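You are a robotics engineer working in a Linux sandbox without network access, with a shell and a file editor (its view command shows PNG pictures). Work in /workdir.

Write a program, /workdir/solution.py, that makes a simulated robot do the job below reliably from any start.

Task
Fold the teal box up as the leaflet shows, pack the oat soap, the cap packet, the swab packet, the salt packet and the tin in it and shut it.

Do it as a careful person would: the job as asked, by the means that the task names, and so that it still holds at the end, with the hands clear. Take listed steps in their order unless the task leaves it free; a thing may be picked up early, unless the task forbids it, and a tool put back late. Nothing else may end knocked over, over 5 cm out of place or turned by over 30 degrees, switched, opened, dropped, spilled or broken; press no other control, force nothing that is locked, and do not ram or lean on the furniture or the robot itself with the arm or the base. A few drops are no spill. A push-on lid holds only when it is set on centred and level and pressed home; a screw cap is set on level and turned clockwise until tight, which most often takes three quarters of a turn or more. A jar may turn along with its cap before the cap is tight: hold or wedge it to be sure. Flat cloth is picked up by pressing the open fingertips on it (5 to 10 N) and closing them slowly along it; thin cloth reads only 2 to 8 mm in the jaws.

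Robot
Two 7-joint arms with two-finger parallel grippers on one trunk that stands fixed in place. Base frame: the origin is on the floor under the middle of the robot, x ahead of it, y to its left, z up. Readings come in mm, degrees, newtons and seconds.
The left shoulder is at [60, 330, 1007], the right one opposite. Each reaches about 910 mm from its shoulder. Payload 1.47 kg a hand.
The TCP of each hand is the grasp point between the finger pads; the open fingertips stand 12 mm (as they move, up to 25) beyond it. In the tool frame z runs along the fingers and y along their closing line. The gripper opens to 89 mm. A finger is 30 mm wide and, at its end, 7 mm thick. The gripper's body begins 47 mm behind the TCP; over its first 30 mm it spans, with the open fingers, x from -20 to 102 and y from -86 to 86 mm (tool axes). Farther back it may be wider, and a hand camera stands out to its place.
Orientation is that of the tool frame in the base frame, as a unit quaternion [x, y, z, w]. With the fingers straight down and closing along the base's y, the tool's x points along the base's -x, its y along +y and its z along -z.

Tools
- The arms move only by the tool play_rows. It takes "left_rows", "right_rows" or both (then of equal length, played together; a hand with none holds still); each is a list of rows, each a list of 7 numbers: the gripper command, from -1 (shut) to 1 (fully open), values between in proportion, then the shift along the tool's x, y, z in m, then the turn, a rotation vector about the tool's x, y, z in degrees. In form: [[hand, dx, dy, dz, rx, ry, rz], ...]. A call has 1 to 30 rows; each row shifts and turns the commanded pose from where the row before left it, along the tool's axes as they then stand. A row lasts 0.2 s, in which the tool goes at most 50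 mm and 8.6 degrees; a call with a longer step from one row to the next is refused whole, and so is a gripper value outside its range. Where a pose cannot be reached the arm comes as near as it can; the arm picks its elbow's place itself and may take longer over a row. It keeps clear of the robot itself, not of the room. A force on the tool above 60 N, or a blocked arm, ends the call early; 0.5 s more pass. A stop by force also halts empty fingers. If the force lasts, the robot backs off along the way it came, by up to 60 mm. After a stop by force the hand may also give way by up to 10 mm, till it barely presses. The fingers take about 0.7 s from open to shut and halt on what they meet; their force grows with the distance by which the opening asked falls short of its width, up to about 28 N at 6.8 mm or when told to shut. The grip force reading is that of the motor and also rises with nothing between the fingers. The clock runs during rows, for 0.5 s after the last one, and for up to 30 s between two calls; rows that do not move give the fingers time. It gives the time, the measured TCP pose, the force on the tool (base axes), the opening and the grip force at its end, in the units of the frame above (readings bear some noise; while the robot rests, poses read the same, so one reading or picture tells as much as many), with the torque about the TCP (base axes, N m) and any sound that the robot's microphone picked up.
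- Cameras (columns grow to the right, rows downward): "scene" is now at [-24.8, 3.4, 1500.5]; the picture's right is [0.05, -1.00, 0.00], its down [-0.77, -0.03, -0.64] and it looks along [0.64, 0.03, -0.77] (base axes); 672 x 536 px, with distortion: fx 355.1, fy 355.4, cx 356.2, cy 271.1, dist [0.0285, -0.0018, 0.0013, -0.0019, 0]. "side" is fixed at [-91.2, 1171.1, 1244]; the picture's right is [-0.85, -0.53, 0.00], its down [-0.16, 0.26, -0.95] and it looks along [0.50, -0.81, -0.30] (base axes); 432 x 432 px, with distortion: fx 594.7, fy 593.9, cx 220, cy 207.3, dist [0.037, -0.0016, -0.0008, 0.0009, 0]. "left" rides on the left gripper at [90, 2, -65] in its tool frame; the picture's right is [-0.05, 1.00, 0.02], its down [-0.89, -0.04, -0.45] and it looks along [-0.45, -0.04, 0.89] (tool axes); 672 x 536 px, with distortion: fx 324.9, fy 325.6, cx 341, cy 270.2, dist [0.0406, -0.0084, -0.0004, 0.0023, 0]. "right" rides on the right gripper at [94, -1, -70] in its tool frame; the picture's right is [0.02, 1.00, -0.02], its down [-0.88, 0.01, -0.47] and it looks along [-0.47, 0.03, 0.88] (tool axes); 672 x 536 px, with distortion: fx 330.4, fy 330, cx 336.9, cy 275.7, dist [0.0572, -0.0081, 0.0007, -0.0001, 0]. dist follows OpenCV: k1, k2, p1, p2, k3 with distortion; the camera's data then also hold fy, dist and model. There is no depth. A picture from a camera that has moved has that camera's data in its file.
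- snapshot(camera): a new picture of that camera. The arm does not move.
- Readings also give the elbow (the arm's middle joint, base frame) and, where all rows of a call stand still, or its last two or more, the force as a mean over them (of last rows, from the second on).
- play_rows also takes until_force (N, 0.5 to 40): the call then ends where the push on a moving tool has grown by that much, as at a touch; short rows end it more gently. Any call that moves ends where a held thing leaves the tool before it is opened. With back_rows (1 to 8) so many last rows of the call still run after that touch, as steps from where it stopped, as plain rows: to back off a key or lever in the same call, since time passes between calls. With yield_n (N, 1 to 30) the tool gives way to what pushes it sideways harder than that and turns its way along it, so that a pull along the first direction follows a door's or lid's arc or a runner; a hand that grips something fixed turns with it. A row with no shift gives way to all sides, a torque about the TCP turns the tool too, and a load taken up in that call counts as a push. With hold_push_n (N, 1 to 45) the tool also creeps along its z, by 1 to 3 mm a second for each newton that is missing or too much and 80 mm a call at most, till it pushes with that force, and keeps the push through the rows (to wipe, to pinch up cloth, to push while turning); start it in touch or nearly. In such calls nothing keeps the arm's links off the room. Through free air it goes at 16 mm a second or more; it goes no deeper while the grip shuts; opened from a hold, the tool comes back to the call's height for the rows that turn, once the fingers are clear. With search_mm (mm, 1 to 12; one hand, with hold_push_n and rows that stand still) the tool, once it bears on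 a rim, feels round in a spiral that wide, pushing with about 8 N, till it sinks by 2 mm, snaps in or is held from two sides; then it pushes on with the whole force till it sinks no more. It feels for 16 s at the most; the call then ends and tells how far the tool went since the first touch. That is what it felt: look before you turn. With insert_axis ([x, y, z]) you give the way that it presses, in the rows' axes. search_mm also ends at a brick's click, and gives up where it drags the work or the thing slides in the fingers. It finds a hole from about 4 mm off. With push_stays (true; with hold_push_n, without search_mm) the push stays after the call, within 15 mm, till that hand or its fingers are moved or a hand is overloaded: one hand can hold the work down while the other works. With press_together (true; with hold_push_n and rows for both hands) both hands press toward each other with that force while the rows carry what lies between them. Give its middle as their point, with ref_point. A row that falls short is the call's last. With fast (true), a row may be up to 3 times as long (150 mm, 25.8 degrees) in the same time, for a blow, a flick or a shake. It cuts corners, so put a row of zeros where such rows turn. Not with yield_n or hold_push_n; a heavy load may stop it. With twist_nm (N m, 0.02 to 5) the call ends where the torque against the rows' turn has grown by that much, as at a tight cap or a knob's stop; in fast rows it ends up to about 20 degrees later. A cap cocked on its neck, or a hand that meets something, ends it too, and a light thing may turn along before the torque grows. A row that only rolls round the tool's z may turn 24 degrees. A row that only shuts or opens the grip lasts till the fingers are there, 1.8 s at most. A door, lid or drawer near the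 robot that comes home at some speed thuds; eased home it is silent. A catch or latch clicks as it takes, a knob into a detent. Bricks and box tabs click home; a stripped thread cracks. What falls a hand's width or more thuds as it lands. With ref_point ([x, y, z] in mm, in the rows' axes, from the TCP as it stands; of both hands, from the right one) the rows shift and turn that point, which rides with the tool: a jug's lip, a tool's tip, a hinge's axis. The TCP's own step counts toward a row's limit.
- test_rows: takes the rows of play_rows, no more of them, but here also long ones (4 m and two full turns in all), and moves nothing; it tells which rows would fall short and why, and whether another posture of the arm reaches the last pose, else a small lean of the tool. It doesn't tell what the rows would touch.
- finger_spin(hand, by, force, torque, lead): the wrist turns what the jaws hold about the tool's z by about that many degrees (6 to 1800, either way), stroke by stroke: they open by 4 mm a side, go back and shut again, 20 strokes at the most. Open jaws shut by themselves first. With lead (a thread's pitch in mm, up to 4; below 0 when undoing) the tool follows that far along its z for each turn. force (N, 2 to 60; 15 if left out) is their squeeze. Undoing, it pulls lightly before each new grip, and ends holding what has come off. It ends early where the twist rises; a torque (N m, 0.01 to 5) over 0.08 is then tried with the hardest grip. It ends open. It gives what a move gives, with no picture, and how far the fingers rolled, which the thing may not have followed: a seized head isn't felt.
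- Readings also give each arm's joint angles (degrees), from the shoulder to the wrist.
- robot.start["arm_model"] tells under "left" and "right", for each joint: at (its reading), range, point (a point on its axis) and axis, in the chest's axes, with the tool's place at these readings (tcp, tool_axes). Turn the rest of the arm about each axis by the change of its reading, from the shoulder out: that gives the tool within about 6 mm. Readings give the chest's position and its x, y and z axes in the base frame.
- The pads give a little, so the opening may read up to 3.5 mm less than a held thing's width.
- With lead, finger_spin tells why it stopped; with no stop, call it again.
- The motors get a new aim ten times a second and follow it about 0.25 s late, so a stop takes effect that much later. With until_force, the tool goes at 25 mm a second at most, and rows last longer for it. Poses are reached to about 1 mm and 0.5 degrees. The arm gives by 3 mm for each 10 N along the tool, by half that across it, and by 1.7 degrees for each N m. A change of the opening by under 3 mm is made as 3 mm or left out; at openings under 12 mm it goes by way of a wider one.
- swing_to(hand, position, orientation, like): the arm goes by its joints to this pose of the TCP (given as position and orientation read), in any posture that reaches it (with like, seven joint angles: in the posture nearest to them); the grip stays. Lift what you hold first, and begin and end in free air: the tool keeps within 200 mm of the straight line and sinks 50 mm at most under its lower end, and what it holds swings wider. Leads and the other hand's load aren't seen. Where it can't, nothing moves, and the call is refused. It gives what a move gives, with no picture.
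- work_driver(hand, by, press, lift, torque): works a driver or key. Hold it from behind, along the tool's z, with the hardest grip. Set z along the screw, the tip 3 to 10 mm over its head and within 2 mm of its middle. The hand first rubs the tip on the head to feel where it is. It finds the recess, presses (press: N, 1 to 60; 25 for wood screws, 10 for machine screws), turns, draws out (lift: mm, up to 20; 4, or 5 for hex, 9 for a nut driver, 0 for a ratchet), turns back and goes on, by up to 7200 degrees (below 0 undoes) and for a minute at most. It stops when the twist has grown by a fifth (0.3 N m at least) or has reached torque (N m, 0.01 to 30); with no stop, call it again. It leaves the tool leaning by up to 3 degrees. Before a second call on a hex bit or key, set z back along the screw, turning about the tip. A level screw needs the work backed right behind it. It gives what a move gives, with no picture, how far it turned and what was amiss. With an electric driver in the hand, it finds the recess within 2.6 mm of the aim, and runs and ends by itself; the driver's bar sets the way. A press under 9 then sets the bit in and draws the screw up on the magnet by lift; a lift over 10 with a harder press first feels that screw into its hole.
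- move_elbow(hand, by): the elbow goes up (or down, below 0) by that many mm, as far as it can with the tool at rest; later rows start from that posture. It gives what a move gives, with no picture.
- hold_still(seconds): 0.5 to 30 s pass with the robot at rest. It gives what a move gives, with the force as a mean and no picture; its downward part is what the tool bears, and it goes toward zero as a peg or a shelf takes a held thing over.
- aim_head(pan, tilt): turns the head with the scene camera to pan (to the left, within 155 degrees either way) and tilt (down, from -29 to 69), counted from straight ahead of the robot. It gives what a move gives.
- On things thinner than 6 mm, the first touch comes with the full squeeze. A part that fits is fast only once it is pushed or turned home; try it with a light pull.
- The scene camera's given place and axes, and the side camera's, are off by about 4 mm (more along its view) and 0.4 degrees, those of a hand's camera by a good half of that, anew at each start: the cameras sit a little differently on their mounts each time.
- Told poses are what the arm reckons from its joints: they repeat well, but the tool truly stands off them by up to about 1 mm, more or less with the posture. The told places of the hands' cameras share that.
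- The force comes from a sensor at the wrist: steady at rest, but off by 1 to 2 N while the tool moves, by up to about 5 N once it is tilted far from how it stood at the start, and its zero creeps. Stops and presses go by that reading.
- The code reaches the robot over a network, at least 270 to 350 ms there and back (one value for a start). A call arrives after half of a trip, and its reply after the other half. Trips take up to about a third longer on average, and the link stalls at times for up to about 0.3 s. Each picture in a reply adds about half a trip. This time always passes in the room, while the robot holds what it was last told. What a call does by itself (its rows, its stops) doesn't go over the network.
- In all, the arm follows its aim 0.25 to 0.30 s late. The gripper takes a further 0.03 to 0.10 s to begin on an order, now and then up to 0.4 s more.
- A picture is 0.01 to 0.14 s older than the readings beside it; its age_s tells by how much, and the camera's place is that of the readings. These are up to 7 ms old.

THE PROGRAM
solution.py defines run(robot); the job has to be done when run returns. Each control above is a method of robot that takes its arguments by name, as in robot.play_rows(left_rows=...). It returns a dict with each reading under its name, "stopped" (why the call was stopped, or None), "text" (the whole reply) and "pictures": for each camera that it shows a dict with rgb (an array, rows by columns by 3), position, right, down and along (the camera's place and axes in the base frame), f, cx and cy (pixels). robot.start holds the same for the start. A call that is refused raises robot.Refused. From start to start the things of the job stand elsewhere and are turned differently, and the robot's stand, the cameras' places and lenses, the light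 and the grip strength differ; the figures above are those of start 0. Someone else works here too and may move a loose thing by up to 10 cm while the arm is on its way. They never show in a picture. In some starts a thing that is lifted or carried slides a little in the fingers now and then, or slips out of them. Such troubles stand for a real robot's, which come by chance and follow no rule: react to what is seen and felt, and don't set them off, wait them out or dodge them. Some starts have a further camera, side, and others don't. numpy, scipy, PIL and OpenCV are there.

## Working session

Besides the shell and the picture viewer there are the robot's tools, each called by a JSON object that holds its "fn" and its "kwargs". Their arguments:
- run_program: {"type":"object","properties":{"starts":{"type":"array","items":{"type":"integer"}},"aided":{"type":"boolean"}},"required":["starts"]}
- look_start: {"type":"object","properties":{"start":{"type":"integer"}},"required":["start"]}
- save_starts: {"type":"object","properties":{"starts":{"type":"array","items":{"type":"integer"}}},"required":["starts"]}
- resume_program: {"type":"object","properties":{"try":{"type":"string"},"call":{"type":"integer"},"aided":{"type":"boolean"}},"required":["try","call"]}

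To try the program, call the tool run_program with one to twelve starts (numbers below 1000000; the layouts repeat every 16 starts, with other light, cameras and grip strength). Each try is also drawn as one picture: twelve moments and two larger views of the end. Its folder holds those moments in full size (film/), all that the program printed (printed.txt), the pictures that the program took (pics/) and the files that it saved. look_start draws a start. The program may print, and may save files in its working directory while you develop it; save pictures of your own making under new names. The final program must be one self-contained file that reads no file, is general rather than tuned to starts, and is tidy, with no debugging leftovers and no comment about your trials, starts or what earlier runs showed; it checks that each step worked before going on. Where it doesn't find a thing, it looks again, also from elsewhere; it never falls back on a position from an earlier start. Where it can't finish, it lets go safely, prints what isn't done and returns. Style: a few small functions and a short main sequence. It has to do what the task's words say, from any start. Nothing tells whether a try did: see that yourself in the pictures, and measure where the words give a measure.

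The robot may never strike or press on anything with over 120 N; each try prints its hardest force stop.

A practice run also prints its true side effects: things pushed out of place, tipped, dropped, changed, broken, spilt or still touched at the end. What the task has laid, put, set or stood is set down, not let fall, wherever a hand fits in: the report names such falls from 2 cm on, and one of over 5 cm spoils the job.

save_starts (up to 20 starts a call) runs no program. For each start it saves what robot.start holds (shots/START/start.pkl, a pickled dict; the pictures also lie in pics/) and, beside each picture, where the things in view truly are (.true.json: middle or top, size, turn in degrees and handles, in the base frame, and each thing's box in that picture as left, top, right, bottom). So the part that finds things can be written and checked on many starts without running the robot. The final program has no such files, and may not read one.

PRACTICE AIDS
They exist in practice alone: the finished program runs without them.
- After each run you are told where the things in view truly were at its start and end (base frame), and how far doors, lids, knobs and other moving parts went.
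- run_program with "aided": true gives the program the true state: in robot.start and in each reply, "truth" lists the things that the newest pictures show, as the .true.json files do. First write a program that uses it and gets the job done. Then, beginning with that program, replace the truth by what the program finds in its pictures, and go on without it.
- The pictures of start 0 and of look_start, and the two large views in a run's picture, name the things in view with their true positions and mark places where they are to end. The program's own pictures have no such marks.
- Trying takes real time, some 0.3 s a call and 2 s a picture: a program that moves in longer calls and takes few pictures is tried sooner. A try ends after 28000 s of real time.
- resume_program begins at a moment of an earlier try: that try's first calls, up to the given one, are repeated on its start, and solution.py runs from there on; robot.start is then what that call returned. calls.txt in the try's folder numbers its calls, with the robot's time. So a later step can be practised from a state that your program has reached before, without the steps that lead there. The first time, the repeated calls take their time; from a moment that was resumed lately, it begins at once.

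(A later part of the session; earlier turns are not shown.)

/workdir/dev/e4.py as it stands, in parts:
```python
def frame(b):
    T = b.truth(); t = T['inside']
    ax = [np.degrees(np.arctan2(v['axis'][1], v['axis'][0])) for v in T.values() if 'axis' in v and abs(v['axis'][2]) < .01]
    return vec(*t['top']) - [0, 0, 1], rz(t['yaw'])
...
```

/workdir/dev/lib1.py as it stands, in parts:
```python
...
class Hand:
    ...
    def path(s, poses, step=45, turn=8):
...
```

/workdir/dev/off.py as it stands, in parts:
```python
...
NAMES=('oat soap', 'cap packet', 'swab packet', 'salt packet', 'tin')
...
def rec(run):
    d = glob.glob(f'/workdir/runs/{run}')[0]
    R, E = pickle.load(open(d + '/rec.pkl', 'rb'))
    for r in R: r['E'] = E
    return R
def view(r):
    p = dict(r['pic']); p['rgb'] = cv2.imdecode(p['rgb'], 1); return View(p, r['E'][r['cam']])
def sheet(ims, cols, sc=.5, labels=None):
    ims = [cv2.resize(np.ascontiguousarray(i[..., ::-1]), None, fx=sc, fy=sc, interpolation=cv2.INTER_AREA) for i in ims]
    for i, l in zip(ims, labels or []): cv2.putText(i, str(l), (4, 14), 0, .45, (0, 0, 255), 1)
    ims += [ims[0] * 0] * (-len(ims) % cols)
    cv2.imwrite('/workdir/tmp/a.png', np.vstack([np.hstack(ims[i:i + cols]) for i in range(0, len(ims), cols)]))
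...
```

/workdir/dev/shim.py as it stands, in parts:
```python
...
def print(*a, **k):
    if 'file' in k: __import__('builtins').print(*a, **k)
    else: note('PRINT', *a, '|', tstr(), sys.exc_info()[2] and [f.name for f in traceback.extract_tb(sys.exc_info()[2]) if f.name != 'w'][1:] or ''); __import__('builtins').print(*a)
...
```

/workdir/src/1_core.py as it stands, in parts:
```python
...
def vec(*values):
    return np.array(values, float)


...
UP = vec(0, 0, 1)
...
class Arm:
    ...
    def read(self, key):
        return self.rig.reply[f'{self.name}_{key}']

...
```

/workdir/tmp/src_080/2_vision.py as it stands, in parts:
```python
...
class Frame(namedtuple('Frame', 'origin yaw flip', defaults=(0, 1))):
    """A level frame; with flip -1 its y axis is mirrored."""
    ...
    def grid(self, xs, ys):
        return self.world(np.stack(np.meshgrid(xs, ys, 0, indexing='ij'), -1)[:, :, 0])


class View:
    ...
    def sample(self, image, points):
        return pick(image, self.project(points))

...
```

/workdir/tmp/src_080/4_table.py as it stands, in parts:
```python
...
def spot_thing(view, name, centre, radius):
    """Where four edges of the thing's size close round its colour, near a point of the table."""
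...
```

```bash
cd /workdir && cat src/2_vision.py; cat dev/grip_exp.py; ls dev; ls -d runs/08* 2>/dev/null || ls
```

```text
# ---------------------------------------------------------------- cameras


class Frame(namedtuple('Frame', 'origin yaw flip', defaults=(0, 1))):
    """A level frame; with flip -1 its y axis is mirrored."""

    @property
    def axes(self):
        return spin(UP, self.yaw).as_matrix() * (1, self.flip, 1)

    def world(self, points):
        return self.origin + np.asarray(points, float) @ self.axes.T

    def local(self, points):
        return (points - self.origin) @ self.axes

    def moved(self, shift, turn=0):
        return Frame(self.world(shift), self.yaw + self.flip * turn, self.flip)

    def pose(self, point, turn, at=TIP, gap=0, pace=SLOW):
        mirror = (1, self.flip, 1)
        return Pose(self.world(point), Rot.from_matrix(self.axes @ turn.as_matrix() * mirror), at * mirror, gap, pace)

    def grid(self, xs, ys):
        return self.world(np.stack(np.meshgrid(xs, ys, 0, indexing='ij'), -1)[:, :, 0])


class View:
    """A picture, and its camera corrected by an error: shift, turn and zoom."""

    def __init__(self, picture, error):
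        self.picture, self.error = picture, error
        self.rgb = cv2.GaussianBlur(picture['rgb'].astype(np.float32), (0, 0), .7)
        red, green, blue = cv2.split(self.rgb + 1)
        self.tint = np.dstack([red - blue, 2 * green - red - blue]) / (red + green + blue)[..., None]

    def lines(self):
        """The edges in the picture, as vectors of their strength and twice their direction."""
        light = np.log(self.rgb + 20)
        runs = cv2.Sobel(light, -1, 0, 1) - 1j * cv2.Sobel(light, -1, 1, 0)
        strength = np.linalg.norm(runs, axis=2) + 1e-6
        lines = np.pad(((runs ** 2).sum(2) * np.tanh(2 * strength) / strength ** 2)[4:-4, 4:-4], 4)
        return np.dstack([lines.real, lines.imag])

    def edges(self):
        return np.linalg.norm(self.lines(), axis=2)

    def project(self, points):
        camera = self.picture
        axes = spin(self.error[3:6], 1).as_matrix() @ vec(camera['right'], camera['down'], camera['along'])
        seen = (points - camera['position']) @ axes.T + self.error[:3]
        flat = seen[..., :2] / np.maximum(seen[..., 2:], 1)
        k1, k2, p1, p2, _ = camera['dist']
        square = np.minimum((flat ** 2).sum(-1, keepdims=True), 3)
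        scale = 1 + self.error[6] + k1 * square + k2 * square ** 2 + 2 * np.clip(flat, -2, 2) @ vec([p2], [p1])
        return (flat * scale + square * (p2, p1)) * (camera['f'], camera['fy']) + (camera['cx'], camera['cy'])

    def sample(self, image, points):
        return pick(image, self.project(points))

    def along(self, lines, points, runs):
        """How strongly the lines at these points run in these directions."""
        run = np.angle((self.project(points + runs) - self.project(points)) @ (1, 1j))
        return (self.sample(lines, points) @ (1, 1j) / np.exp(2j * run)).real

    def cover(self, faces):
        """The part of the picture that these faces take up."""
        mask = np.zeros(self.rgb.shape[:2], np.float32)
        for face in faces:
            cv2.fillPoly(mask, [np.int32(np.clip(self.project(face), -5000, 5000) * 16)], 1, shift=4)
        return mask


def pick(image, pixels):
    return cv2.remap(image, np.float32(np.clip(pixels, -9, 9999)), None, cv2.INTER_LINEAR,
                     borderMode=cv2.BORDER_REPLICATE)


def rim(faces, spacing):
    """Points along the faces' edges, and the edges' directions there."""
    edges = [(a, b - a) for face in faces for a, b in zip(face, np.roll(face, -1, 0))]
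    marks = [(a + f * run, run / np.linalg.norm(run)) for a, run in edges
             for f in steps(0, 1, spacing / np.linalg.norm(run))[1:-1]]
    return np.swapaxes(marks, 0, 1)


def match(plan, cell, faces, yaws, border):
    """Per cell of a top view: how well the faces stand out there, and at which yaw."""
    half = int((np.linalg.norm(np.vstack(faces), axis=1).max() + border) / cell) + 1
    scores = []
    for yaw in yaws:
        inside = np.zeros((2 * half + 1,) * 2, np.uint8)
        for face in faces:
            corners = spin(UP, yaw).apply(face)[:, 1::-1] / cell + half
            cv2.fillPoly(inside, [np.int32(corners * 16)], 1, shift=4)
        around = (cv2.distanceTransform(1 - inside, cv2.DIST_L2, 3) * cell <= border) - inside
        scores.append(cv2.filter2D(plan, -1, inside / inside.sum() - around / around.sum()))
    return np.max(scores, 0), np.asarray(yaws)[np.argmax(scores, 0)]


def best(scores):
    return np.unravel_index(np.argmax(scores), np.shape(scores))


def trace(view, image, frame, faces, reach):
    """Points of the faces' silhouette, its normals, and where the image falls off along them."""
    points, runs = rim(faces, 4)
    pixels = view.project(frame.world(points))
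    normals = (view.project(frame.world(points + runs)) - pixels) @ vec((0, 1), (-1, 0))
    normals /= np.linalg.norm(normals, axis=1, keepdims=True) + 1e-9
    offsets = np.arange(-reach - 2, reach + 2.1, .25)
    cover = pick(view.cover(map(frame.world, faces)), pixels[:, None] + normals[:, None] * vec([-2.5], [2.5]))
    facing = cover[:, 0] - cover[:, 1]
    normals *= np.sign(facing)[:, None]
    profile = pick(image, pixels[:, None] + normals[:, None] * offsets[:, None])
    falls = profile[:, :-12] - profile[:, 12:] + profile[:, 4:-8] - profile[:, 8:-4]
    found = offsets[6:-6][falls.argmax(1)]
    good = (abs(facing) > .9) & (abs(found) < reach) & np.all((pixels > 4) & (pixels < vec(*image.shape[::-1]) - 5), 1)
    good &= falls.max(1) > .3 * np.percentile(image, 99.5)
    return points[good], normals[good], (pixels + found[:, None] * normals)[good]


def misfits(views, traces, frame):
    return np.concatenate([((view.project(frame.world(points)) - found) * normals).sum(1)
                           for view, (points, normals, found) in zip(views, traces)])


def align(views, images, frame, faces, errors=(), find_height=False):
    """The frame in which the faces fit the views, and how many rim points agree.

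    The camera errors that are given are adjusted along with it.
    """
    def apply(guess):
        for error, share in zip(errors, guess[4:].reshape(-1, 7)):
            error[:] = share * (2.5, 2.5, 2.5, .25, .25, .25, .007)
        return frame.moved(guess[:3] * (1, 1, find_height), guess[3])

    def residuals(guess):
        return np.r_[np.arctan(misfits(views, traces, apply(guess))), .05 * guess[:4], 2 * guess[4:]]

    guess = np.zeros(4 + 7 * len(errors))
    for reach in 16, 8, 4, 2.5:
        traces = [trace(view, image, frame, faces, reach) for view, image in zip(views, images)]
        guess = least_squares(residuals, np.r_[0, 0, 0, 0, guess[4:]], method='lm', ftol=1e-5).x
        frame = apply(guess)
    return frame, int((abs(misfits(views, traces, frame)) < 1.5).sum())

def run(robot):
    G['spy'] = robot = Spy(robot)
    try:
        rig = Rig(robot); box = survey(rig)
        for name in 'cap packet', 'swab packet', 'salt packet', 'tin':
          try:
            for _ in range(3):
                arm, thing, others = find_thing(box, name)
                g = choose_grasp(arm, thing, obstacles(box, others)); pose = g.pose
                shaft = -pose.turn.apply(UP)
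                arm.follow(*[pose._replace(point=pose.point + shaft * rise / shaft[2], pace=FAST) for rise in (280, 150, 60)])
                again = spot_thing(arm.rig.look(arm.name), thing.name, thing.frame.origin, 70)
                if np.linalg.norm((thing.frame.origin - T[name]['centre'])[:2]) < 8: break
                rig.withdraw()
            arm.feel_to(pose)
            true = min(T[name]['size'][:2], key=lambda s: abs(s - g.width))
            out = []
            for s in np.arange(-.2, 3.3, .25):
                for gap in true - s + 6.1, true - s + 3.05, true - s:
                    with suppress(Trouble): arm.follow(arm.moved(gap=gap))
                out.append(f"{s:.1f}:{arm.read('finger_gap') - true:+.1f}/{arm.read('grasp_force'):.1f}" + ('CRACK' if 'crack' in rig.reply['text'] else '') + ('STOP' if rig.reply['stopped'] else ''))
            note('GRIP', name, true, ' '.join(out))
            arm.follow(arm.moved(gap=min(89, true + 9)), dwell=.6)
            arm.follow(arm.moved(60 * UP)); arm.rise(CLEAR_HEIGHT)
          except Trouble as e:
            note('GRIP', name, e); arm.follow(arm.moved(gap=89), dwell=.6); rig.withdraw()
    except Exception: note(traceback.format_exc()[-700:], tstr())
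    finish()
back053.py
close055.py
close056.py
crease_pinned.py
det.sh
e1.py
e2.py
e3.py
e4.py
e5.py
e6.py
e7.py
e8.py
e9.py
ed.py
falsepos.py
grip_exp.py
hic.sh
last.sh
latch042.py
lib0.py
lib1.py
lint.py
margins.py
meas.py
mont.py
off.py
res.py
roll_iwfirst.py
sh.sh
shim.py
simcarry.py
spots.py
survey.py
vis.py
x1.py
x2.py
runs/080_start212
runs/080_start230
runs/080_start241
runs/080_start243
runs/080_start245
runs/080_start247
runs/080_start250
runs/080_start253
runs/081_start304
runs/081_start305
runs/081_start306
runs/081_start308
runs/081_start310
runs/081_start312
runs/081_start313
runs/081_start315
runs/081_start316
runs/081_start318
runs/081_start319
runs/081_start333
runs/082_start220
runs/082_start304
runs/082_start308
runs/082_start310
runs/083_start310
runs/084_start310
runs/085_start308
runs/085_start310
```

```bash
cd /workdir && grep -h GRIP runs/08[2-5]*/log.txt | cut -c1-420; python3 - <<'E'
import json,glob,collections
S=collections.defaultdict(set)
for f in glob.glob('shots/*/pics/*.true.json')+glob.glob('shots/*/*.true.json'):
    try: d=json.load(open(f))
    except: continue
    d=d if isinstance(d,list) else d.get('things',d)
    for t in d:
        if t['name'] in('cap packet','tin','swab packet','oat soap','salt packet'): S[t['name']].add(tuple(t['size']))
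for k,v in S.items(): print(k,sorted(v))
E
```

```text
[54 t120] GRIP cap packet 50.0 46.7 -2:+1.9/0 0:-0.1/0 1:-0.4/1 2:-0.4/4 3:-0.7/5 4:-0.7/7 5:-1.3/9 6:-1.3/12 7:-1.9/13 9:-3.3/14 14:-6.8/14CRACK
[86 t184] GRIP tin 43.0 40.5 -2:+2.5/0 0:+0.5/0 1:-0.1/1 2:-0.1/24 3:-0.1/18 4:-0.1/19 5:-0.1/18 6:-0.7/19 7:-0.7/19 9:-0.7/20 14:-0.7/25
[120 t253] GRIP swab packet 34.0 34.1 -2:+2.0/0 0:-0.1/0 1:-0.1/1 2:-0.4/4 3:-0.4/5 4:-0.4/7 5:-0.9/9 6:-0.9/12 7:-1.2/14 9:-2.4/16 14:-5.3/20CRACK
[152 t317] GRIP oat soap 62.0 63.1 -2:+2.4/0 0:+0.3/0 1:-0.5/0 2:-1.7/0 3:-2.3/0 4:-3.7/0 5:-4.3/0 6:-5.7/0 7:-6.3/0 9:-8.4/0 14:-13.6/0
[168 t352] GRIP salt packet stopped in row 5 (right hand): the held thing left the tool; the commanded pose is now the measured one
[54 t123] GRIP cap packet 50.0 50.1 -2:+2.1/0 0:+0.0/0 1:+0.0/1 2:+0.0/3 3:+0.0/6 4:+0.0/8 5:-0.3/12 6:-0.3/12 7:-0.3/16 9:-0.3/20 14:-0.3/21
[86 t196] GRIP tin 42.0 40.5 -2:+1.5/0 0:-0.4/0 1:-0.7/1 2:-0.7/2 3:-0.7/3 4:-0.7/4 5:-0.7/6 6:-0.7/20 7:-0.7/20 9:-0.7/20 14:-0.7/21
[120 t264] GRIP swab packet 32.0 31.8 -2:+2.0/0 0:+0.1/0 1:-0.4/2 2:-0.4/4 3:-0.4/6 4:-0.4/7 5:-0.4/12 6:-0.4/12 7:-0.4/17 9:-0.4/20 14:-0.4/21
[159 t336] GRIP oat soap 59.0 58.8 -2:+1.8/0 0:+0.1/0 1:+0.1/2 2:+0.1/4 3:+0.1/6 4:-0.1/10 5:-0.1/12 6:-0.1/12 7:-0.1/16 9:-0.1/21 14:-0.1/21
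[193 t410] GRIP salt packet 56.0 56.1 -2:+2.1/1 0:-0.1/0 1:-0.4/1 2:-0.4/4 3:-0.4/6 4:-0.4/8 5:-0.4/10 6:-0.9/13 7:-0.9/17 9:-0.9/20 14:-0.9/21
[54 t124] GRIP cap packet 50.0 50.1 -2:+1.9/0 0:+0.4/1 1:-0.1/2 2:-0.5/3 3:-0.7/5 4:-2.0/4 5:-2.5/5 6:-3.6/5CRACK 7:-4.5/6 9:-6.4/6 14:-10.8/8
[72 t160] GRIP tin stopped in row 5 (right hand): the held thing left the tool; the commanded pose is now the measured one
[84 t185] GRIP swab packet the fingers met something on their way
[118 t253] GRIP oat soap 60.0 61.0 -2:+2.0/0 0:+0.1/0 1:+0.1/2 2:-0.4/4 3:-0.4/5 4:-0.8/7 5:-1.3/10 6:-1.7/13 7:-1.7/14 9:-1.9/17 14:-2.4/28
[152 t324] GRIP salt packet 53.0 52.3 -2:+1.8/0 0:+0.2/1 1:-0.2/2 2:-0.6/4 3:-0.6/5 4:-1.1/7 5:-1.7/9 6:-2.6/9 7:-3.5/9 9:-5.5/11CRACK 14:-9.0/13
[40 t89] GRIP cap packet stopped in row 5 (left hand): the held thing left the tool; the commanded pose is now the measured one
[74 t156] GRIP tin 44.0 42.0 -2:+2.0/0 0:-0.1/0 1:-0.3/1 2:-0.3/27 3:-0.3/17 4:-0.3/17 5:-0.3/19 6:-0.3/17 7:-0.3/26 9:-0.3/28 14:-0.3/28
[121 t244] GRIP swab packet 35.0 35.2 -2:+1.9/0 0:-0.2/0 1:-0.2/2 2:-0.7/3 3:-0.9/7 4:-1.7/9 5:-2.5/10 6:-3.3/9 7:-4.3/11CRACK 9:-6.1/11 14:-10.6/14
[155 t312] GRIP oat soap 63.0 61.0 -2:+2.5/0 0:+0.7/0 1:-0.1/1 2:-0.6/4 3:-1.1/5 4:-1.9/9 5:-1.9/12 6:-2.2/14 7:-2.2/15 9:-3.7/17 14:-4.5/22
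[173 t349] GRIP salt packet stopped in row 5 (right hand): the held thing left the tool; the commanded pose is now the measured one
[34 t77] GRIP 59 58.8 0.1 False None
[35 t79] GRIP 52 52.0 0.1 False None
[36 t81] GRIP 59 58.8 0.1 False None
[37 t83] GRIP 50 49.9 0.3 False None
[38 t84] GRIP 59 58.8 0.1 False None
[39 t86] GRIP 49 49.7 1.7 False None
[40 t88] GRIP 59 59.5 0.0 False None
[41 t90] GRIP 48 48.4 0.1 True stopped in row 5 (left hand): the held thing left the tool; the commanded pose is now the measured one
[42 t92] GRIP 59 59.3 0.1 False None
[43 t94] GRIP 50 50.4 0.0 False None
[44 t96] GRIP 59 59.3 0.1 False None
[45 t98] GRIP 49 49.7 0.0 False None
[46 t100] GRIP 59 59.3 0.1 False None
[47 t102] GRIP 48 48.4 0.0 False None
[48 t104] GRIP 59 59.3 0.0 False None
[49 t106] GRIP 47 47.6 0.1 False None
[50 t108] GRIP 59 59.3 0.0 False None
[51 t110] GRIP 46 46.3 0.2 False None
[34 t76] GRIP 54 54.1 0.1 False None 76.4
[35 t78] GRIP 51 50.7 0.1 False None 78.0
[36 t80] GRIP 48 49.1 2.9 False None 79.5
[37 t80] GRIP 48 49.1 2.8 False None 80.5
[38 t82] GRIP 48 49.1 2.9 False None 81.5
[39 t83] GRIP 48 49.1 3.4 False None 82.6
[40 t84] GRIP 48 49.1 3.1 False None 83.6
[41 t85] GRIP 48 49.1 2.8 False None 84.6
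[42 t86] GRIP 48 49.1 2.9 False None 85.6
[43 t87] GRIP 59 59.3 0.0 False None 86.8
[44 t88] GRIP 53 53.3 0.1 False None 88.0
[45 t89] GRIP 50 49.9 0.0 False None 89.0
[46 t91] GRIP 47 48.9 7.3 False None 90.6
[47 t92] GRIP 47 48.9 7.6 False None 91.6
[48 t93] GRIP 47 48.9 7.5 False None 92.6
[49 t94] GRIP 47 48.9 7.9 False None 93.6
[50 t95] GRIP 47 48.9 7.4 False None 94.6
[74 t145] GRIP cap packet 50.0 -0.2:+0.4/0.4 0.0:+0.4/0.6 0.3:-0.1/1.6 0.6:-0.5/0.1CRACKSTOP 0.8:-0.5/0.0 1.1:-1.6/0.1 1.3:-1.6/0.0 1.6:-1.6/0.1 1.8:-1.6/0.0 2.0:-2.5/0.1 2.3:-2.5/0.1 2.5:-2.5/0.1 2.8:-2.5/0.0 3.0:-3.6/0.1
[128 t232] GRIP swab packet 32.0 -0.2:-0.1/0.1 0.0:-0.1/0.0 0.3:-0.1/0.2 0.6:-0.1/0.1 0.8:-0.3/0.9 1.1:-0.3/0.8 1.3:-0.8/2.1 1.6:-0.8/2.4 1.8:-0.8/2.5 2.0:-0.8/2.5 2.3:-0.8/2.4 2.5:-3.2/0.5 2.8:-2.3/0.1 3.0:-2.7/2.1
[182 t316] GRIP salt packet 53.0 -0.2:+0.7/0.1 0.0:-0.2/1.1 0.3:+0.2/0.3 0.6:-0.2/2.3 0.8:+0.2/1.1 1.1:-0.2/1.5 1.3:-0.6/2.3 1.6:-0.6/2.5 1.8:-0.6/2.3 2.0:-0.6/2.8 2.3:-0.6/3.3 2.5:-1.1/5.0 2.8:-1.1/4.7 3.0:-1.1/4.8
[234 t396] GRIP tin 48.0 -0.2:+0.8/0.1 0.0:-0.5/0.0 0.3:-0.5/0.0 0.6:-0.5/0.0 0.8:-0.5/0.0 1.1:-0.5/1.0 1.3:-0.5/0.6 1.6:-0.5/2.3 1.8:-0.5/2.8 2.0:-0.5/2.3STOP 2.3:-0.5/26.9 2.5:-0.5/27.7 2.8:-0.5/16.9 3.0:-0.5/16.8
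[74 t130] GRIP cap packet 50.0 -0.2:-0.1/0.1 0.0:-0.1/0.0 0.3:-0.1/0.0 0.6:-0.1/0.1 0.8:-0.3/2.0 1.1:-0.3/1.8 1.3:-0.3/2.1 1.6:-0.3/2.4 1.8:-0.9/3.2 2.0:-2.4/0.1CRACKSTOP 2.3:-2.4/0.2 2.5:-2.4/0.1 2.8:-2.4/0.1 3.0:-3.7/0.1
[128 t207] GRIP swab packet 35.0 -0.2:-0.2/0.1 0.0:-0.2/0.1 0.3:-0.2/0.1 0.6:-0.2/0.0 0.8:-0.2/1.6 1.1:-0.7/2.5 1.3:-0.7/2.9 1.6:-0.7/2.5 1.8:-2.2/0.1 2.0:-1.7/0.1 2.3:-2.5/0.1 2.5:-2.5/0.1 2.8:-2.5/0.0 3.0:-2.5/0.1
[180 t283] GRIP salt packet 59.0 -0.2:+0.3/1.1 0.0:+0.3/0.2 0.3:-0.2/1.9 0.6:+0.3/1.2 0.8:-0.2/1.4 1.1:-0.2/2.7 1.3:-0.2/2.4 1.6:-1.3/18.2 1.8:-1.8/0.0 2.0:-1.8/0.0 2.3:-1.8/0.1 2.5:-2.3/1.1 2.8:-2.3/1.3 3.0:-2.3/2.0
[232 t359] GRIP tin 44.0 -0.2:+0.5/0.1 0.0:-0.1/0.8 0.3:-0.1/0.6 0.6:-0.1/2.0 0.8:-0.1/1.7 1.1:-0.1/1.5 1.3:-0.1/2.5 1.6:-0.1/9.1STOP 1.8:-0.1/27.0 2.0:-0.1/18.7 2.3:-0.1/16.4 2.5:-0.1/16.0 2.8:-0.1/17.4 3.0:-0.1/15.6
oat soap [(58.0, 39.0, 19.0), (58.0, 39.0, 21.0), (59.0, 40.0, 19.0), (59.0, 40.0, 21.0), (60.0, 40.0, 20.0), (62.0, 42.0, 21.0), (63.0, 43.0, 19.0), (63.0, 43.0, 20.0), (65.0, 44.0, 19.0), (65.0, 44.0, 20.0), (65.0, 44.0, 21.0), (66.0, 45.0, 19.0), (67.0, 45.0, 20.0)]
cap packet [(50.0, 50.0, 18.0)]
swab packet [(70.0, 31.0, 17.0), (71.0, 32.0, 18.0), (72.0, 32.0, 17.0), (73.0, 32.0, 19.0), (73.0, 33.0, 18.0), (73.0, 33.0, 19.0), (74.0, 33.0, 19.0), (76.0, 34.0, 17.0), (76.0, 34.0, 19.0), (77.0, 34.0, 18.0), (78.0, 35.0, 18.0), (80.0, 36.0, 18.0), (80.0, 36.0, 19.0), (81.0, 36.0, 18.0), (81.0, 36.0, 19.0)]
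salt packet [(52.0, 37.0, 21.0), (53.0, 38.0, 21.0), (54.0, 38.0, 20.0), (54.0, 39.0, 19.0), (55.0, 39.0, 21.0), (56.0, 40.0, 20.0), (56.0, 40.0, 21.0), (57.0, 41.0, 19.0), (57.0, 41.0, 21.0), (58.0, 42.0, 19.0), (58.0, 42.0, 20.0), (59.0, 42.0, 19.0), (59.0, 42.0, 21.0), (60.0, 43.0, 20.0)]
tin [(41.0, 41.0, 18.0), (41.0, 41.0, 20.0), (42.0, 42.0, 19.0), (42.0, 42.0, 20.0), (43.0, 43.0, 18.0), (44.0, 44.0, 18.0), (44.0, 44.0, 20.0), (45.0, 45.0, 19.0), (46.0, 46.0, 20.0), (47.0, 47.0, 18.0), (47.0, 47.0, 19.0), (47.0, 47.0, 20.0), (48.0, 48.0, 20.0), (48.0, 48.0, 21.0)]
```

```bash
cd /workdir && cat dev/off.py; cat dev/spots.py; nproc; ls runs/080_start212; head -5 runs/080_start212/calls.txt; ls -d runs/07* | wc -l
```

```text
import glob, pickle, time, json, sys
for f in sorted(glob.glob('/workdir/src/*.py')): exec(compile(open(f).read(), f, 'exec'))
np.set_printoptions(suppress=True, precision=1, linewidth=200)
NAMES=('oat soap', 'cap packet', 'swab packet', 'salt packet', 'tin')
def survey(n):
    D = pickle.load(open(f'/workdir/data/s{n}.pkl', 'rb'))
    M = {c: np.zeros(7) for c in ('left', 'right', 'scene')}
    for d in D: d['view'] = View(d['pic'], M[d['cam']])
    return D, M, D[0]['truth']
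def true_frame(T):
    ax=[]; 
    for k,t in T.items():
        if 'axis' in t: ax.append(nearest(bearing(t['axis']),T['teal box']['yaw'],90))
    P={'lid':(0,223.5),'lid flap':(0,329.9),'back wall':(0,113),'front wall':(0,-115.3),'wall top':(0,-144.7),'inner wall':(0,-173.3),'left side':(-110,-1.1),'right side':(110,-1.1)}
    A=np.array([P[k] for k in P if 'teal box '+k in T]); B=np.array([T['teal box '+k]['centre'][:2] for k in P if 'teal box '+k in T])
    a=(A-A.mean(0))@[1,1j]; b=(B-B.mean(0))@[1,1j]; yaw=np.degrees(np.angle((b*a.conj()).sum()))
    o=B.mean(0)-spin(UP,yaw).apply([*A.mean(0),0])[:2]
    z=(T['teal box']['centre'][2]+sum(T['teal box']['foot_top_z']))/3
    return Frame(vec(*o,z),nearest(yaw,0,180),1 if abs(yaw)<90 else -1)

def calibrated(n):
    D,M,T=survey(n); C=pickle.load(open('/workdir/data/cal.pkl','rb'))
    for k in M: M[k][:]=C[n][1][k]
    return D,T,Frame(*C[n][0])

def rec(run):
    d = glob.glob(f'/workdir/runs/{run}')[0]
    R, E = pickle.load(open(d + '/rec.pkl', 'rb'))
    for r in R: r['E'] = E
    return R
def view(r):
    p = dict(r['pic']); p['rgb'] = cv2.imdecode(p['rgb'], 1); return View(p, r['E'][r['cam']])
def sheet(ims, cols, sc=.5, labels=None):
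    ims = [cv2.resize(np.ascontiguousarray(i[..., ::-1]), None, fx=sc, fy=sc, interpolation=cv2.INTER_AREA) for i in ims]
    for i, l in zip(ims, labels or []): cv2.putText(i, str(l), (4, 14), 0, .45, (0, 0, 255), 1)
    ims += [ims[0] * 0] * (-len(ims) % cols)
    cv2.imwrite('/workdir/tmp/a.png', np.vstack([np.hstack(ims[i:i + cols]) for i in range(0, len(ims), cols)]))
def draw(r, frame=None, angles=None):
    v = view(r); im = np.ascontiguousarray(v.picture['rgb']).copy()
    fr = frame or Frame(*r['box'][0])
    for f in box_faces(angles or r['box'][1]): cv2.polylines(im, [np.int32(np.clip(v.project(fr.world(f)), -3000, 3000))], True, (255, 0, 0), 1)
    return im
def show(run, ns, cols=3, sc=.6):
    R = [r for r in rec(run) if r['n'] in ns]
    sheet([draw(r) for r in R], cols, sc, [f"{r['n']} {r['cam']}" for r in R])
def tang(r, name):
    T = r['truth']; far, near = ('right', 'left') if abs(T['teal box']['yaw']) < 90 else ('left', 'right')
    t = T.get('teal box ' + name.replace('far', far).replace('near', near).replace('wing', 'lid wing').replace('flap', 'lid flap'))
    return t['now'] if t else np.nan
class FakeRig: arms = (0, 1)
def fake_box(r):
    b = Box(FakeRig, None, Frame(*r['box'][0])); b.angles.update(r['box'][1])
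    if r.get('site'): s = r['site']; b.site = Site(Frame(*s[0]), s[1], Frame(*s[2]), Frame(*s[3]), s[4])
    return b
def terr(r, fr):
    t = r['truth']['teal box']; return np.r_[fr.local(vec(*t['centre']) + vec(*1.2 * ray(t['yaw'] + 90), 0))[:2], nearest(t['yaw'] - fr.yaw, 0, 180)]
exec(open('/workdir/dev/off.py').read())
from multiprocessing import Pool
cv2.setNumThreads(1)
D=pickle.load(open('/workdir/tmp/tints.pkl','rb'))
def job(run):
    R={r['n']:r for r in rec(run)}; out=[]; seen=set()
    for d in D:
        key=(d[3],tuple(np.round(d[9][:2]/8)))
        if d[0]!=run or key in seen or d[8]['tilt']>10: continue
        seen.add(key); v=view(R[d[1]]); t=spot_thing(v,d[3],d[10],90)
        wrong=max([(s.score,n) for n in NAMES if n!=d[3] for s in [spot_thing(v,n,d[10],70)] if n in R[d[1]]['truth'] and np.linalg.norm(s.frame.origin[:2]-R[d[1]]['truth'][n]['centre'][:2])>35],default=(0,''))
        out.append((run,d[1],d[3],bool(d[4]),round(float(t.score),2),round(float(np.linalg.norm(t.frame.origin-d[9])),1),round(float(nearest(t.frame.yaw-d[8]['yaw'],0,90))*(d[3]!='tin')),round(float(t.length-max(d[8]['size'][:2]))),round(float(wrong[0]),2),wrong[1]))
    return out
O=sum(Pool(2).map(job,sorted({d[0] for d in D})),[])
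print(len(O),'score pct',np.percentile([o[4] for o in O],(0,1,5,50)).round(2).tolist(),'err',np.percentile([o[5] for o in O],(50,95,99,100)))
for k,s in ((4,1),(5,-1),(8,-1)):
    for o in sorted(O,key=lambda o:s*o[k])[:6]: print(o)
    print()
2
calls.txt
detail.txt
film
film.png
log.txt
pics
printed.txt
rec.pkl
solution.py
1 1.2 s hold_still
2 4.6 s swing_to
3 5.9 s hold_still
4 8.9 s swing_to
5 10.3 s hold_still
34
```

```bash
cd /workdir && cat > dev/widths.py <<'E'
exec(open('/workdir/dev/off.py').read())
import os
out=[]
for d in sorted(glob.glob('runs/07[168]_*')+glob.glob('runs/08[01]_*')):
    if not os.path.exists(d+'/rec.pkl'): continue
    R=rec(d[5:]); far=None
    for r in R:
        if r['who'][-2:]==['look_down_at','look']: far=r
        if r['who'][-2:]==['pick_up','look']:
            p=vec(*r['reply'][r['cam']+'_position'])
            T=r['truth']
            name=min([n for n in NAMES if n in T],key=lambda n:np.linalg.norm(T[n]['centre'][:2]-p[:2]))
            if np.linalg.norm(vec(*far['truth'][name]['centre'])-T[name]['centre'])>3 or T[name]['tilt']>10: continue
            out.append((d[5:],name,far,r))
print(len(out)); pickle.dump(out,open('tmp/widths.pkl','wb'))
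E
python3 dev/widths.py; ls -la tmp/widths.pkl
cat > dev/w2.py <<'E'
exec(open('/workdir/dev/off.py').read())
from multiprocessing import Pool
cv2.setNumThreads(1)
D=pickle.load(open('tmp/widths.pkl','rb'))
def job(i):
    run,name,far,near=D[i]; t=near['truth'][name]
    c=vec(*t['centre'][:2],far['site'][0][0][2])
    a=spot_thing(view(far),name,c+(3.3,-2.6,0),70); b=spot_thing(view(near),name,a.frame.origin,70)
    return run,name,t['size'],tuple(a.frame),a.score,a.length,a.width,b.score,b.length,b.width
O=Pool(2).map(job,range(len(D))); pickle.dump(O,open('tmp/w2.pkl','wb'))
for n in NAMES:
    o=[x for x in O if x[1]==n]
    for lab,i in('far',5),('near',8):
        e=vec(*[(x[i]-max(x[2][:2]),x[i+1]-min(x[2][:2])) for x in o])
        print(n,len(o),lab,'L',np.percentile(e[:,0],(0,5,25,50,75,95,100)),'W',np.percentile(e[:,1],(0,5,25,50,75,95,100)))
E
time python3 dev/w2.py
```

```text
350
-rw-r--r-- 1 agent agent 303198780 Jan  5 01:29 tmp/widths.pkl
oat soap 68 far L [-4.2 -3.7 -1.2  0.1  0.8  2.6  3.3] W [-2.8 -2.5 -0.5  0.2  1.1  2.2  2.6]
oat soap 68 near L [-6.2 -4.2 -3.3 -2.9 -1.3 -0.2  0.8] W [-3.8 -2.8 -1.9 -1.4 -0.4  0.2  1.2]
cap packet 76 far L [-3.3 -3.3  0.1  0.1  0.1  0.1  0.1] W [-3.3 -3.3  0.1  0.1  0.1  0.1  0.1]
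cap packet 76 near L [-5.  -5.  -3.3 -3.3 -1.6  0.1  0.1] W [-5.  -5.  -3.3 -3.3 -1.6  0.1  0.1]
swab packet 64 far L [-1.3 -1.  -0.   0.3  0.7  1.6  2.2] W [-0.8 -0.2 -0.1  0.1  0.4  0.9  1.1]
swab packet 64 near L [-7.4 -4.8 -2.3 -1.3 -0.7  2.6  2.6] W [-3.1 -1.9 -1.1 -0.8 -0.   0.9  0.9]
salt packet 71 far L [-5.8 -4.7 -2.9 -1.8 -1.  -0.7  0.2] W [-4.6 -3.6 -1.9 -1.6 -0.6 -0.3 -0.2]
salt packet 71 near L [-5.7 -4.7 -2.8 -1.9 -0.9 -0.7  1. ] W [-4.6 -3.6 -1.9 -1.6 -0.8 -0.3  0.4]
tin 71 far L [-6.  -5.  -3.  -2.5 -2.  -0.5 -0.5] W [-6.  -5.  -3.  -2.5 -2.  -0.5 -0.5]
tin 71 near L [-6.  -6.  -4.4 -3.4 -0.5  1.1  3.1] W [-6.  -6.  -4.4 -3.4 -0.5  1.1  3.1]
real	1m53.452s
user	3m39.833s
sys	0m2.118s
```

```bash
cd /workdir && for r in 081_start308 081_start310; do grep -n -E 'pick_up|crack|found|===== pack' runs/$r/detail.txt | sed -E 's/ q\[[^]]*\]//' | cut -c1-150 | grep -v feel_to | tail -42; echo; done
```

```text
18:[29 t76] found cap packet 0.99 [-0.1  0.7 -8.8] [-193.9 -153.1   -0.8] -15
19:30 t81 move_thing/pick_up R [-196.1 -153.4 61.3] F[ 0.1 -0.2 0. ] g72  (array([ 0.4,  0.8, -0. ]), -0.0, 0)
21:33 t87 move_thing/pick_up R [-195.9 -153.6 1.2] F[ 0. -0.5 1.6] g48  (array([ 0.4,  0.8, -0. ]), -0.0, 0)
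30:[43 t105] found cap packet 0.99 [-0.2 -0.2 -8.8] [-204.2 -294.1   -0.8] -15
34:[47 t113] found tin 0.89 [-0.8  0.7 -9.8] [ -39.7 -369.9   -0.8] -75
39:[53 t124] found swab packet 0.95 [ 1.5  0.4 -8.8] [ 39.5 395.8  -0.8] -99
40:54 t132 move_thing/pick_up L [ 38.7 395.1 64.1] F[ 0. 0.2 -0.1] g54  (array([ 0.4,  0.8, -0. ]), -0.0, 0)
42:57 t138 move_thing/pick_up L [ 38.3 395. 3.7] F[ 0.1 -0. 0.7] g30  (array([ 0.4,  0.8, -0. ]), -0.0, 0)
51:[67 t156] found swab packet 0.96 [ 1.2 -0.1 -8.8] [ 74.3 522.4  -0.8] -99
55:[71 t163] found oat soap 0.98 [ 0.8 -1.  -9.8] [196.2 386.7  -0.8] 30
56:72 t169 move_thing/pick_up L [196.5 386.4 58.6] F[-0.3 -0.1 -0.3] g84  (array([ 0.4,  0.8, -0. ]), -0.0, 0)
58:75 t175 move_thing/pick_up L [196.1 386.3 -0.6] F[0. 0.3 0.5] g60  (array([ 0.4,  0.8, -0. ]), -0.0, 0)
67:[85 t193] found oat soap 0.97 [ 1.6 -0.9 -9.8] [203.2 540.6  -0.8] 30
72:[91 t204] found salt packet 0.96 [ 0.8  0.1 -9.8] [ -70.9 -251.2   -0.8] 18
73:92 t210 move_thing/pick_up R [ -71.1 -250.5 61. ] F[ 0.5 0.1 -0.4] g74  (array([ 0.4,  0.8, -0. ]), -0.0, 0)
75:95 t216 move_thing/pick_up R [ -72. -249.6 0.4] F[ 0.2 -0. 0.1] g52  (array([ 0.4,  0.8, -0. ]), -0.0, 0)
84:[105 t234] found salt packet 0.96 [ 0.2  0.  -9.8] [-163.9 -418.8   -0.8] 18
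431:[485 t1037] ===== pack cap packet
435:[491 t1050] found cap packet 0.98 [-0.2 -0.2 -8.8] [ -36.8 -391.3   -0.8] 0
437:492 t1056 move_thing/pick_up R [ -36.5 -390.8 60.3] F[-0.6 0.7 -0.5] g73 fS=90 fFE=90 FW=90 WT=87 IW=92 nS=91 nFE=90 (array([ 0.3,  0.8, -0. ]), 0
439:495 t1062 move_thing/pick_up R [ -37. -391.4 1.2] F[-0.6 0.4 0.2] g48 fS=90 fFE=90 FW=90 WT=87 IW=92 nS=91 nFE=90 (array([ 0.3,  0.8, -0. ]), 0.8,
440:[496 t1064]   !! ['move_thing', 'pick_up'] heard: crack
441:496 t1064 move_thing/pick_up R [ -36.4 -390.7 1.6] F[-1.6 0.6 2.4] g45 fS=90 fFE=90 FW=90 WT=87 IW=92 nS=91 nFE=90 (array([ 0.3,  0.8, -0. ]), 0.8
450:[506 t1088] found cap packet 0.99 [ -0.4   0.3 -10.8] [-39.5  51.1  -0.8] 3
452:[509 t1088] ===== pack tin
455:[513 t1097] found tin 0.88 [ 0.6  1.  -9.8] [ 145.5 -422.1   -0.8] -28
457:514 t1103 move_thing/pick_up R [ 145.9 -422.9 63.2] F[-0.6 0.6 -0.4] g67 fS=90 fFE=90 FW=90 WT=87 IW=92 nFE=90 (array([ 2.7,  1.6, -0. ]), 0.4, 0)
459:517 t1109 move_thing/pick_up R [ 145.5 -422.6 2.7] F[-0.8 0.6 -0.2] g47 fS=90 fFE=90 FW=90 WT=87 IW=92 nFE=90 (array([ 2.7,  1.6, -0. ]), 0.4, 0)
469:[528 t1136] found tin 0.91 [  0.1   1.  -11.8] [39.2 51.1 -0.8] -13
471:[531 t1136] ===== pack swab packet
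475:[537 t1149] found swab packet 0.96 [ 1.2 -0.1 -8.8] [ 29.8 470.2  -0.8] -85
477:538 t1156 move_thing/pick_up L [ 28.8 470.3 64. ] F[-0.1 0.4 0. ] g54 fBE=88 BW=31 fW=95 FL=52 nBE=92 nW=96 (array([ 1.6,  1.8, -0. ]), 0.4, 0)
479:541 t1163 move_thing/pick_up L [ 28.6 470.7 3.7] F[0.2 0. 0.3] g30 fBE=88 BW=31 fW=95 FL=52 nBE=92 nW=96 (array([ 1.6,  1.8, -0. ]), 0.4, 0)
490:[554 t1194] found swab packet 1.0 [ -0.3  -0.2 -10.8] [  0.9 -26.8  -0.8] 89
492:[557 t1194] ===== pack oat soap

19:30 t73 move_thing/pick_up L [ -30.3 -286. 61.8] F[ 0.4 -0.1 -0.3] g72  (array([ 2. ,  1.2, -0.3]), -0.5, 0)
21:33 t79 move_thing/pick_up L [ -30.2 -285.7 1.7] F[-0. -0.2 0.4] g48  (array([ 2. ,  1.2, -0.3]), -0.5, 0)
30:[43 t95] found cap packet 0.92 [ 4.3 -0.1 -8.5] [ -80.5 -355.1   -0.8] -13
35:[49 t108] found tin 0.95 [-0.5  0.5 -9.5] [190.7 362.3  -0.8] -46
36:50 t113 move_thing/pick_up R [190.5 362.2 63. ] F[ 0. -0.1 0.6] g64  (array([ 2. ,  1.2, -0.3]), -0.5, 0)
38:53 t120 move_thing/pick_up R [190.3 362.6 2.6] F[0.1 0.2 0.6] g44  (array([ 2. ,  1.2, -0.3]), -0.5, 0)
47:[63 t135] found tin 0.94 [-0.3  1.2 -9.5] [235.8 397.2  -0.8] -46
51:[67 t143] found swab packet 0.99 [ 0.8  2.1 -8.5] [427.2 424.2  -0.8] 23
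56:[73 t154] found oat soap 0.94 [ 3.9 -0.4 -9.5] [-118.2 -216.8   -0.8] -40
57:74 t160 move_thing/pick_up L [-116.9 -218.7 60.1] F[ 0.1 -0.4 -0.3] g84  (array([ 2. ,  1.2, -0.3]), -0.5, 0)
59:77 t167 move_thing/pick_up L [-117. -218.1 0.2] F[-1. 0.3 3.2] g61  (array([ 2. ,  1.2, -0.3]), -0.5, 0)
68:[87 t184] found oat soap 0.93 [ 4.3  2.8 -9.5] [-199.  -288.2   -0.8] -40
73:[93 t197] found salt packet 0.93 [ 3.   1.7 -9.5] [413.9 157.2  -0.8] 50
422:[475 t957] ===== pack cap packet
426:[481 t968] found cap packet 0.93 [ 3.6 -0.8 -8.5] [ 148.8 -322.6   -0.8] -43
428:482 t973 move_thing/pick_up L [ 148.4 -323.4 61.6] F[ 0.4 -0. -0.4] g69 fS=91 fFE=90 fBE=88 FW=90 WT=88 IW=91 nS=90 nFE=90 (array([ 0.8,  0.9, -0.
430:[485 t979]   !! ['move_thing', 'pick_up'] heard: crack
431:485 t979 move_thing/pick_up L [ 148. -323.4 2. ] F[ 0.7 -0.2 2. ] g45 fS=91 fFE=90 fBE=88 FW=90 WT=88 IW=91 nS=90 nFE=90 (array([ 0.8,  0.9, -0.3]
441:[496 t1004] found cap packet 0.99 [  2.7  -0.8 -10.5] [-37.8  52.8  -0.8] -1
443:[499 t1004] ===== pack tin
447:[505 t1019] found tin 0.94 [-0.3  1.2 -9.5] [ 54.6 486.2  -0.8] -73
449:506 t1025 move_thing/pick_up R [ 56. 486. 62.5] F[-0.1 -0.3 0.4] g64 fBE=88 BW=31 fW=96 FL=52 nBE=91 nW=95 (array([ 0.2,  0.1, -0.3]), -0.2, 0)
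451:509 t1031 move_thing/pick_up R [ 55.5 486.3 2.9] F[-0. -0.4 0.3] g44 fBE=88 BW=31 fW=96 FL=52 nBE=91 nW=95 (array([ 0.2,  0.1, -0.3]), -0.2, 0)
462:[522 t1061] found tin 0.96 [  1.   -1.7 -11.5] [41.8 50.2 -0.8] -64
464:[525 t1061] ===== pack swab packet
468:[531 t1074] found swab packet 0.99 [-0.2  2.2 -8.5] [201.5 607.   -0.8] -7
470:532 t1079 move_thing/pick_up R [201.4 607.4 62.1] F[-0. -0.2 0.5] g58 fW=96 FL=52 (array([ 1.2, -0. , -0.3]), -0.4, 0)
472:535 t1085 move_thing/pick_up R [201.7 606.3 2.7] F[-0.1 -0.5 0.5] g33 fW=96 FL=52 (array([ 1.2, -0. , -0.3]), -0.4, 0)
483:[548 t1119] found swab packet 0.99 [  3.1  -1.9 -10.5] [  5.6 -26.5  -0.8] -88
485:[551 t1119] ===== pack oat soap
488:[555 t1127] found oat soap 0.93 [ 4.   0.6 -9.5] [  10.2 -319.    -0.8] -70
490:556 t1133 move_thing/pick_up L [ 9.6 -319.3 59. ] F[ 0.2 0.1 -0.1] g84 fS=91 fFE=90 fBE=88 FW=90 WT=88 IW=91 nS=90 nFE=90 nBE=91 (array([ 0.4,  1.
492:559 t1140 move_thing/pick_up L [ 9.5 -319.6 -0.8] F[ 0.3 0.2 -0.2] g61 fS=91 fFE=90 fBE=88 FW=90 WT=88 IW=91 nS=90 nFE=90 nBE=91 (array([ 0.4,  1.
501:[569 t1161] found oat soap 0.98 [  3.   -2.5 -11.5] [-47.6 -24.5  -0.8] 89
503:[572 t1161] ===== pack salt packet
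507:[578 t1175] found salt packet 0.93 [ 2.7  2.6 -9.5] [327.5 364.1  -0.8] 21
509:579 t1182 move_thing/pick_up R [326.9 364.1 59.8] F[-0.2 -0.1 0.2] g78 fS=91 fBE=88 BW=31 fW=96 FL=52 nW=95 (array([ 0.6,  1.8, -0.3]), 0.7, 0)
511:582 t1188 move_thing/pick_up R [328. 363.7 0.5] F[ 0.2 -0.5 0.9] g56 fS=91 fBE=88 BW=31 fW=96 FL=52 nW=95 (array([ 0.6,  1.8, -0.3]), 0.7, 0)
522:[595 t1219] found salt packet 0.98 [  1.9  -2.4 -11.5] [ 52.4 -24.4  -0.8] 90
527:[602 t1228] found cap packet 1.0 [  1.7  -2.1 -10.5] [-35.3  54.3  -0.8] -1
532:[609 t1237] found tin 0.95 [  0.9  -2.  -11.5] [38.2 52.3 -0.8] 83
537:[616 t1246] found swab packet 0.99 [  2.1  -0.9 -10.5] [  4.9 -26.3  -0.8] -88
```

```bash
cd /workdir && cat > tmp/v.py <<'E'
exec(open('/workdir/dev/off.py').read())
D=pickle.load(open('tmp/widths.pkl','rb')); O=pickle.load(open('tmp/w2.pkl','rb'))
ims=[];labs=[]
for n in NAMES:
    idx=sorted([i for i,o in enumerate(O) if o[1]==n],key=lambda i:O[i][5]-max(O[i][2][:2]))
    for i in idx[0],idx[3],idx[len(idx)//2],idx[-1]:
        run,name,far,near=D[i]; fr=Frame(*O[i][3])
        for r in far,near:
            v=view(r); g=fr.grid(np.arange(-50,50,.6),np.arange(-50,50,.6))+19*UP
            ims.append(np.uint8(v.sample(v.rgb,g))); labs.append(f'{O[i][5]-max(O[i][2][:2]):.1f}' if r is far else '')
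sheet(ims,8,1,labs)
E
python3 tmp/v.py
```

```text
(no output)
```

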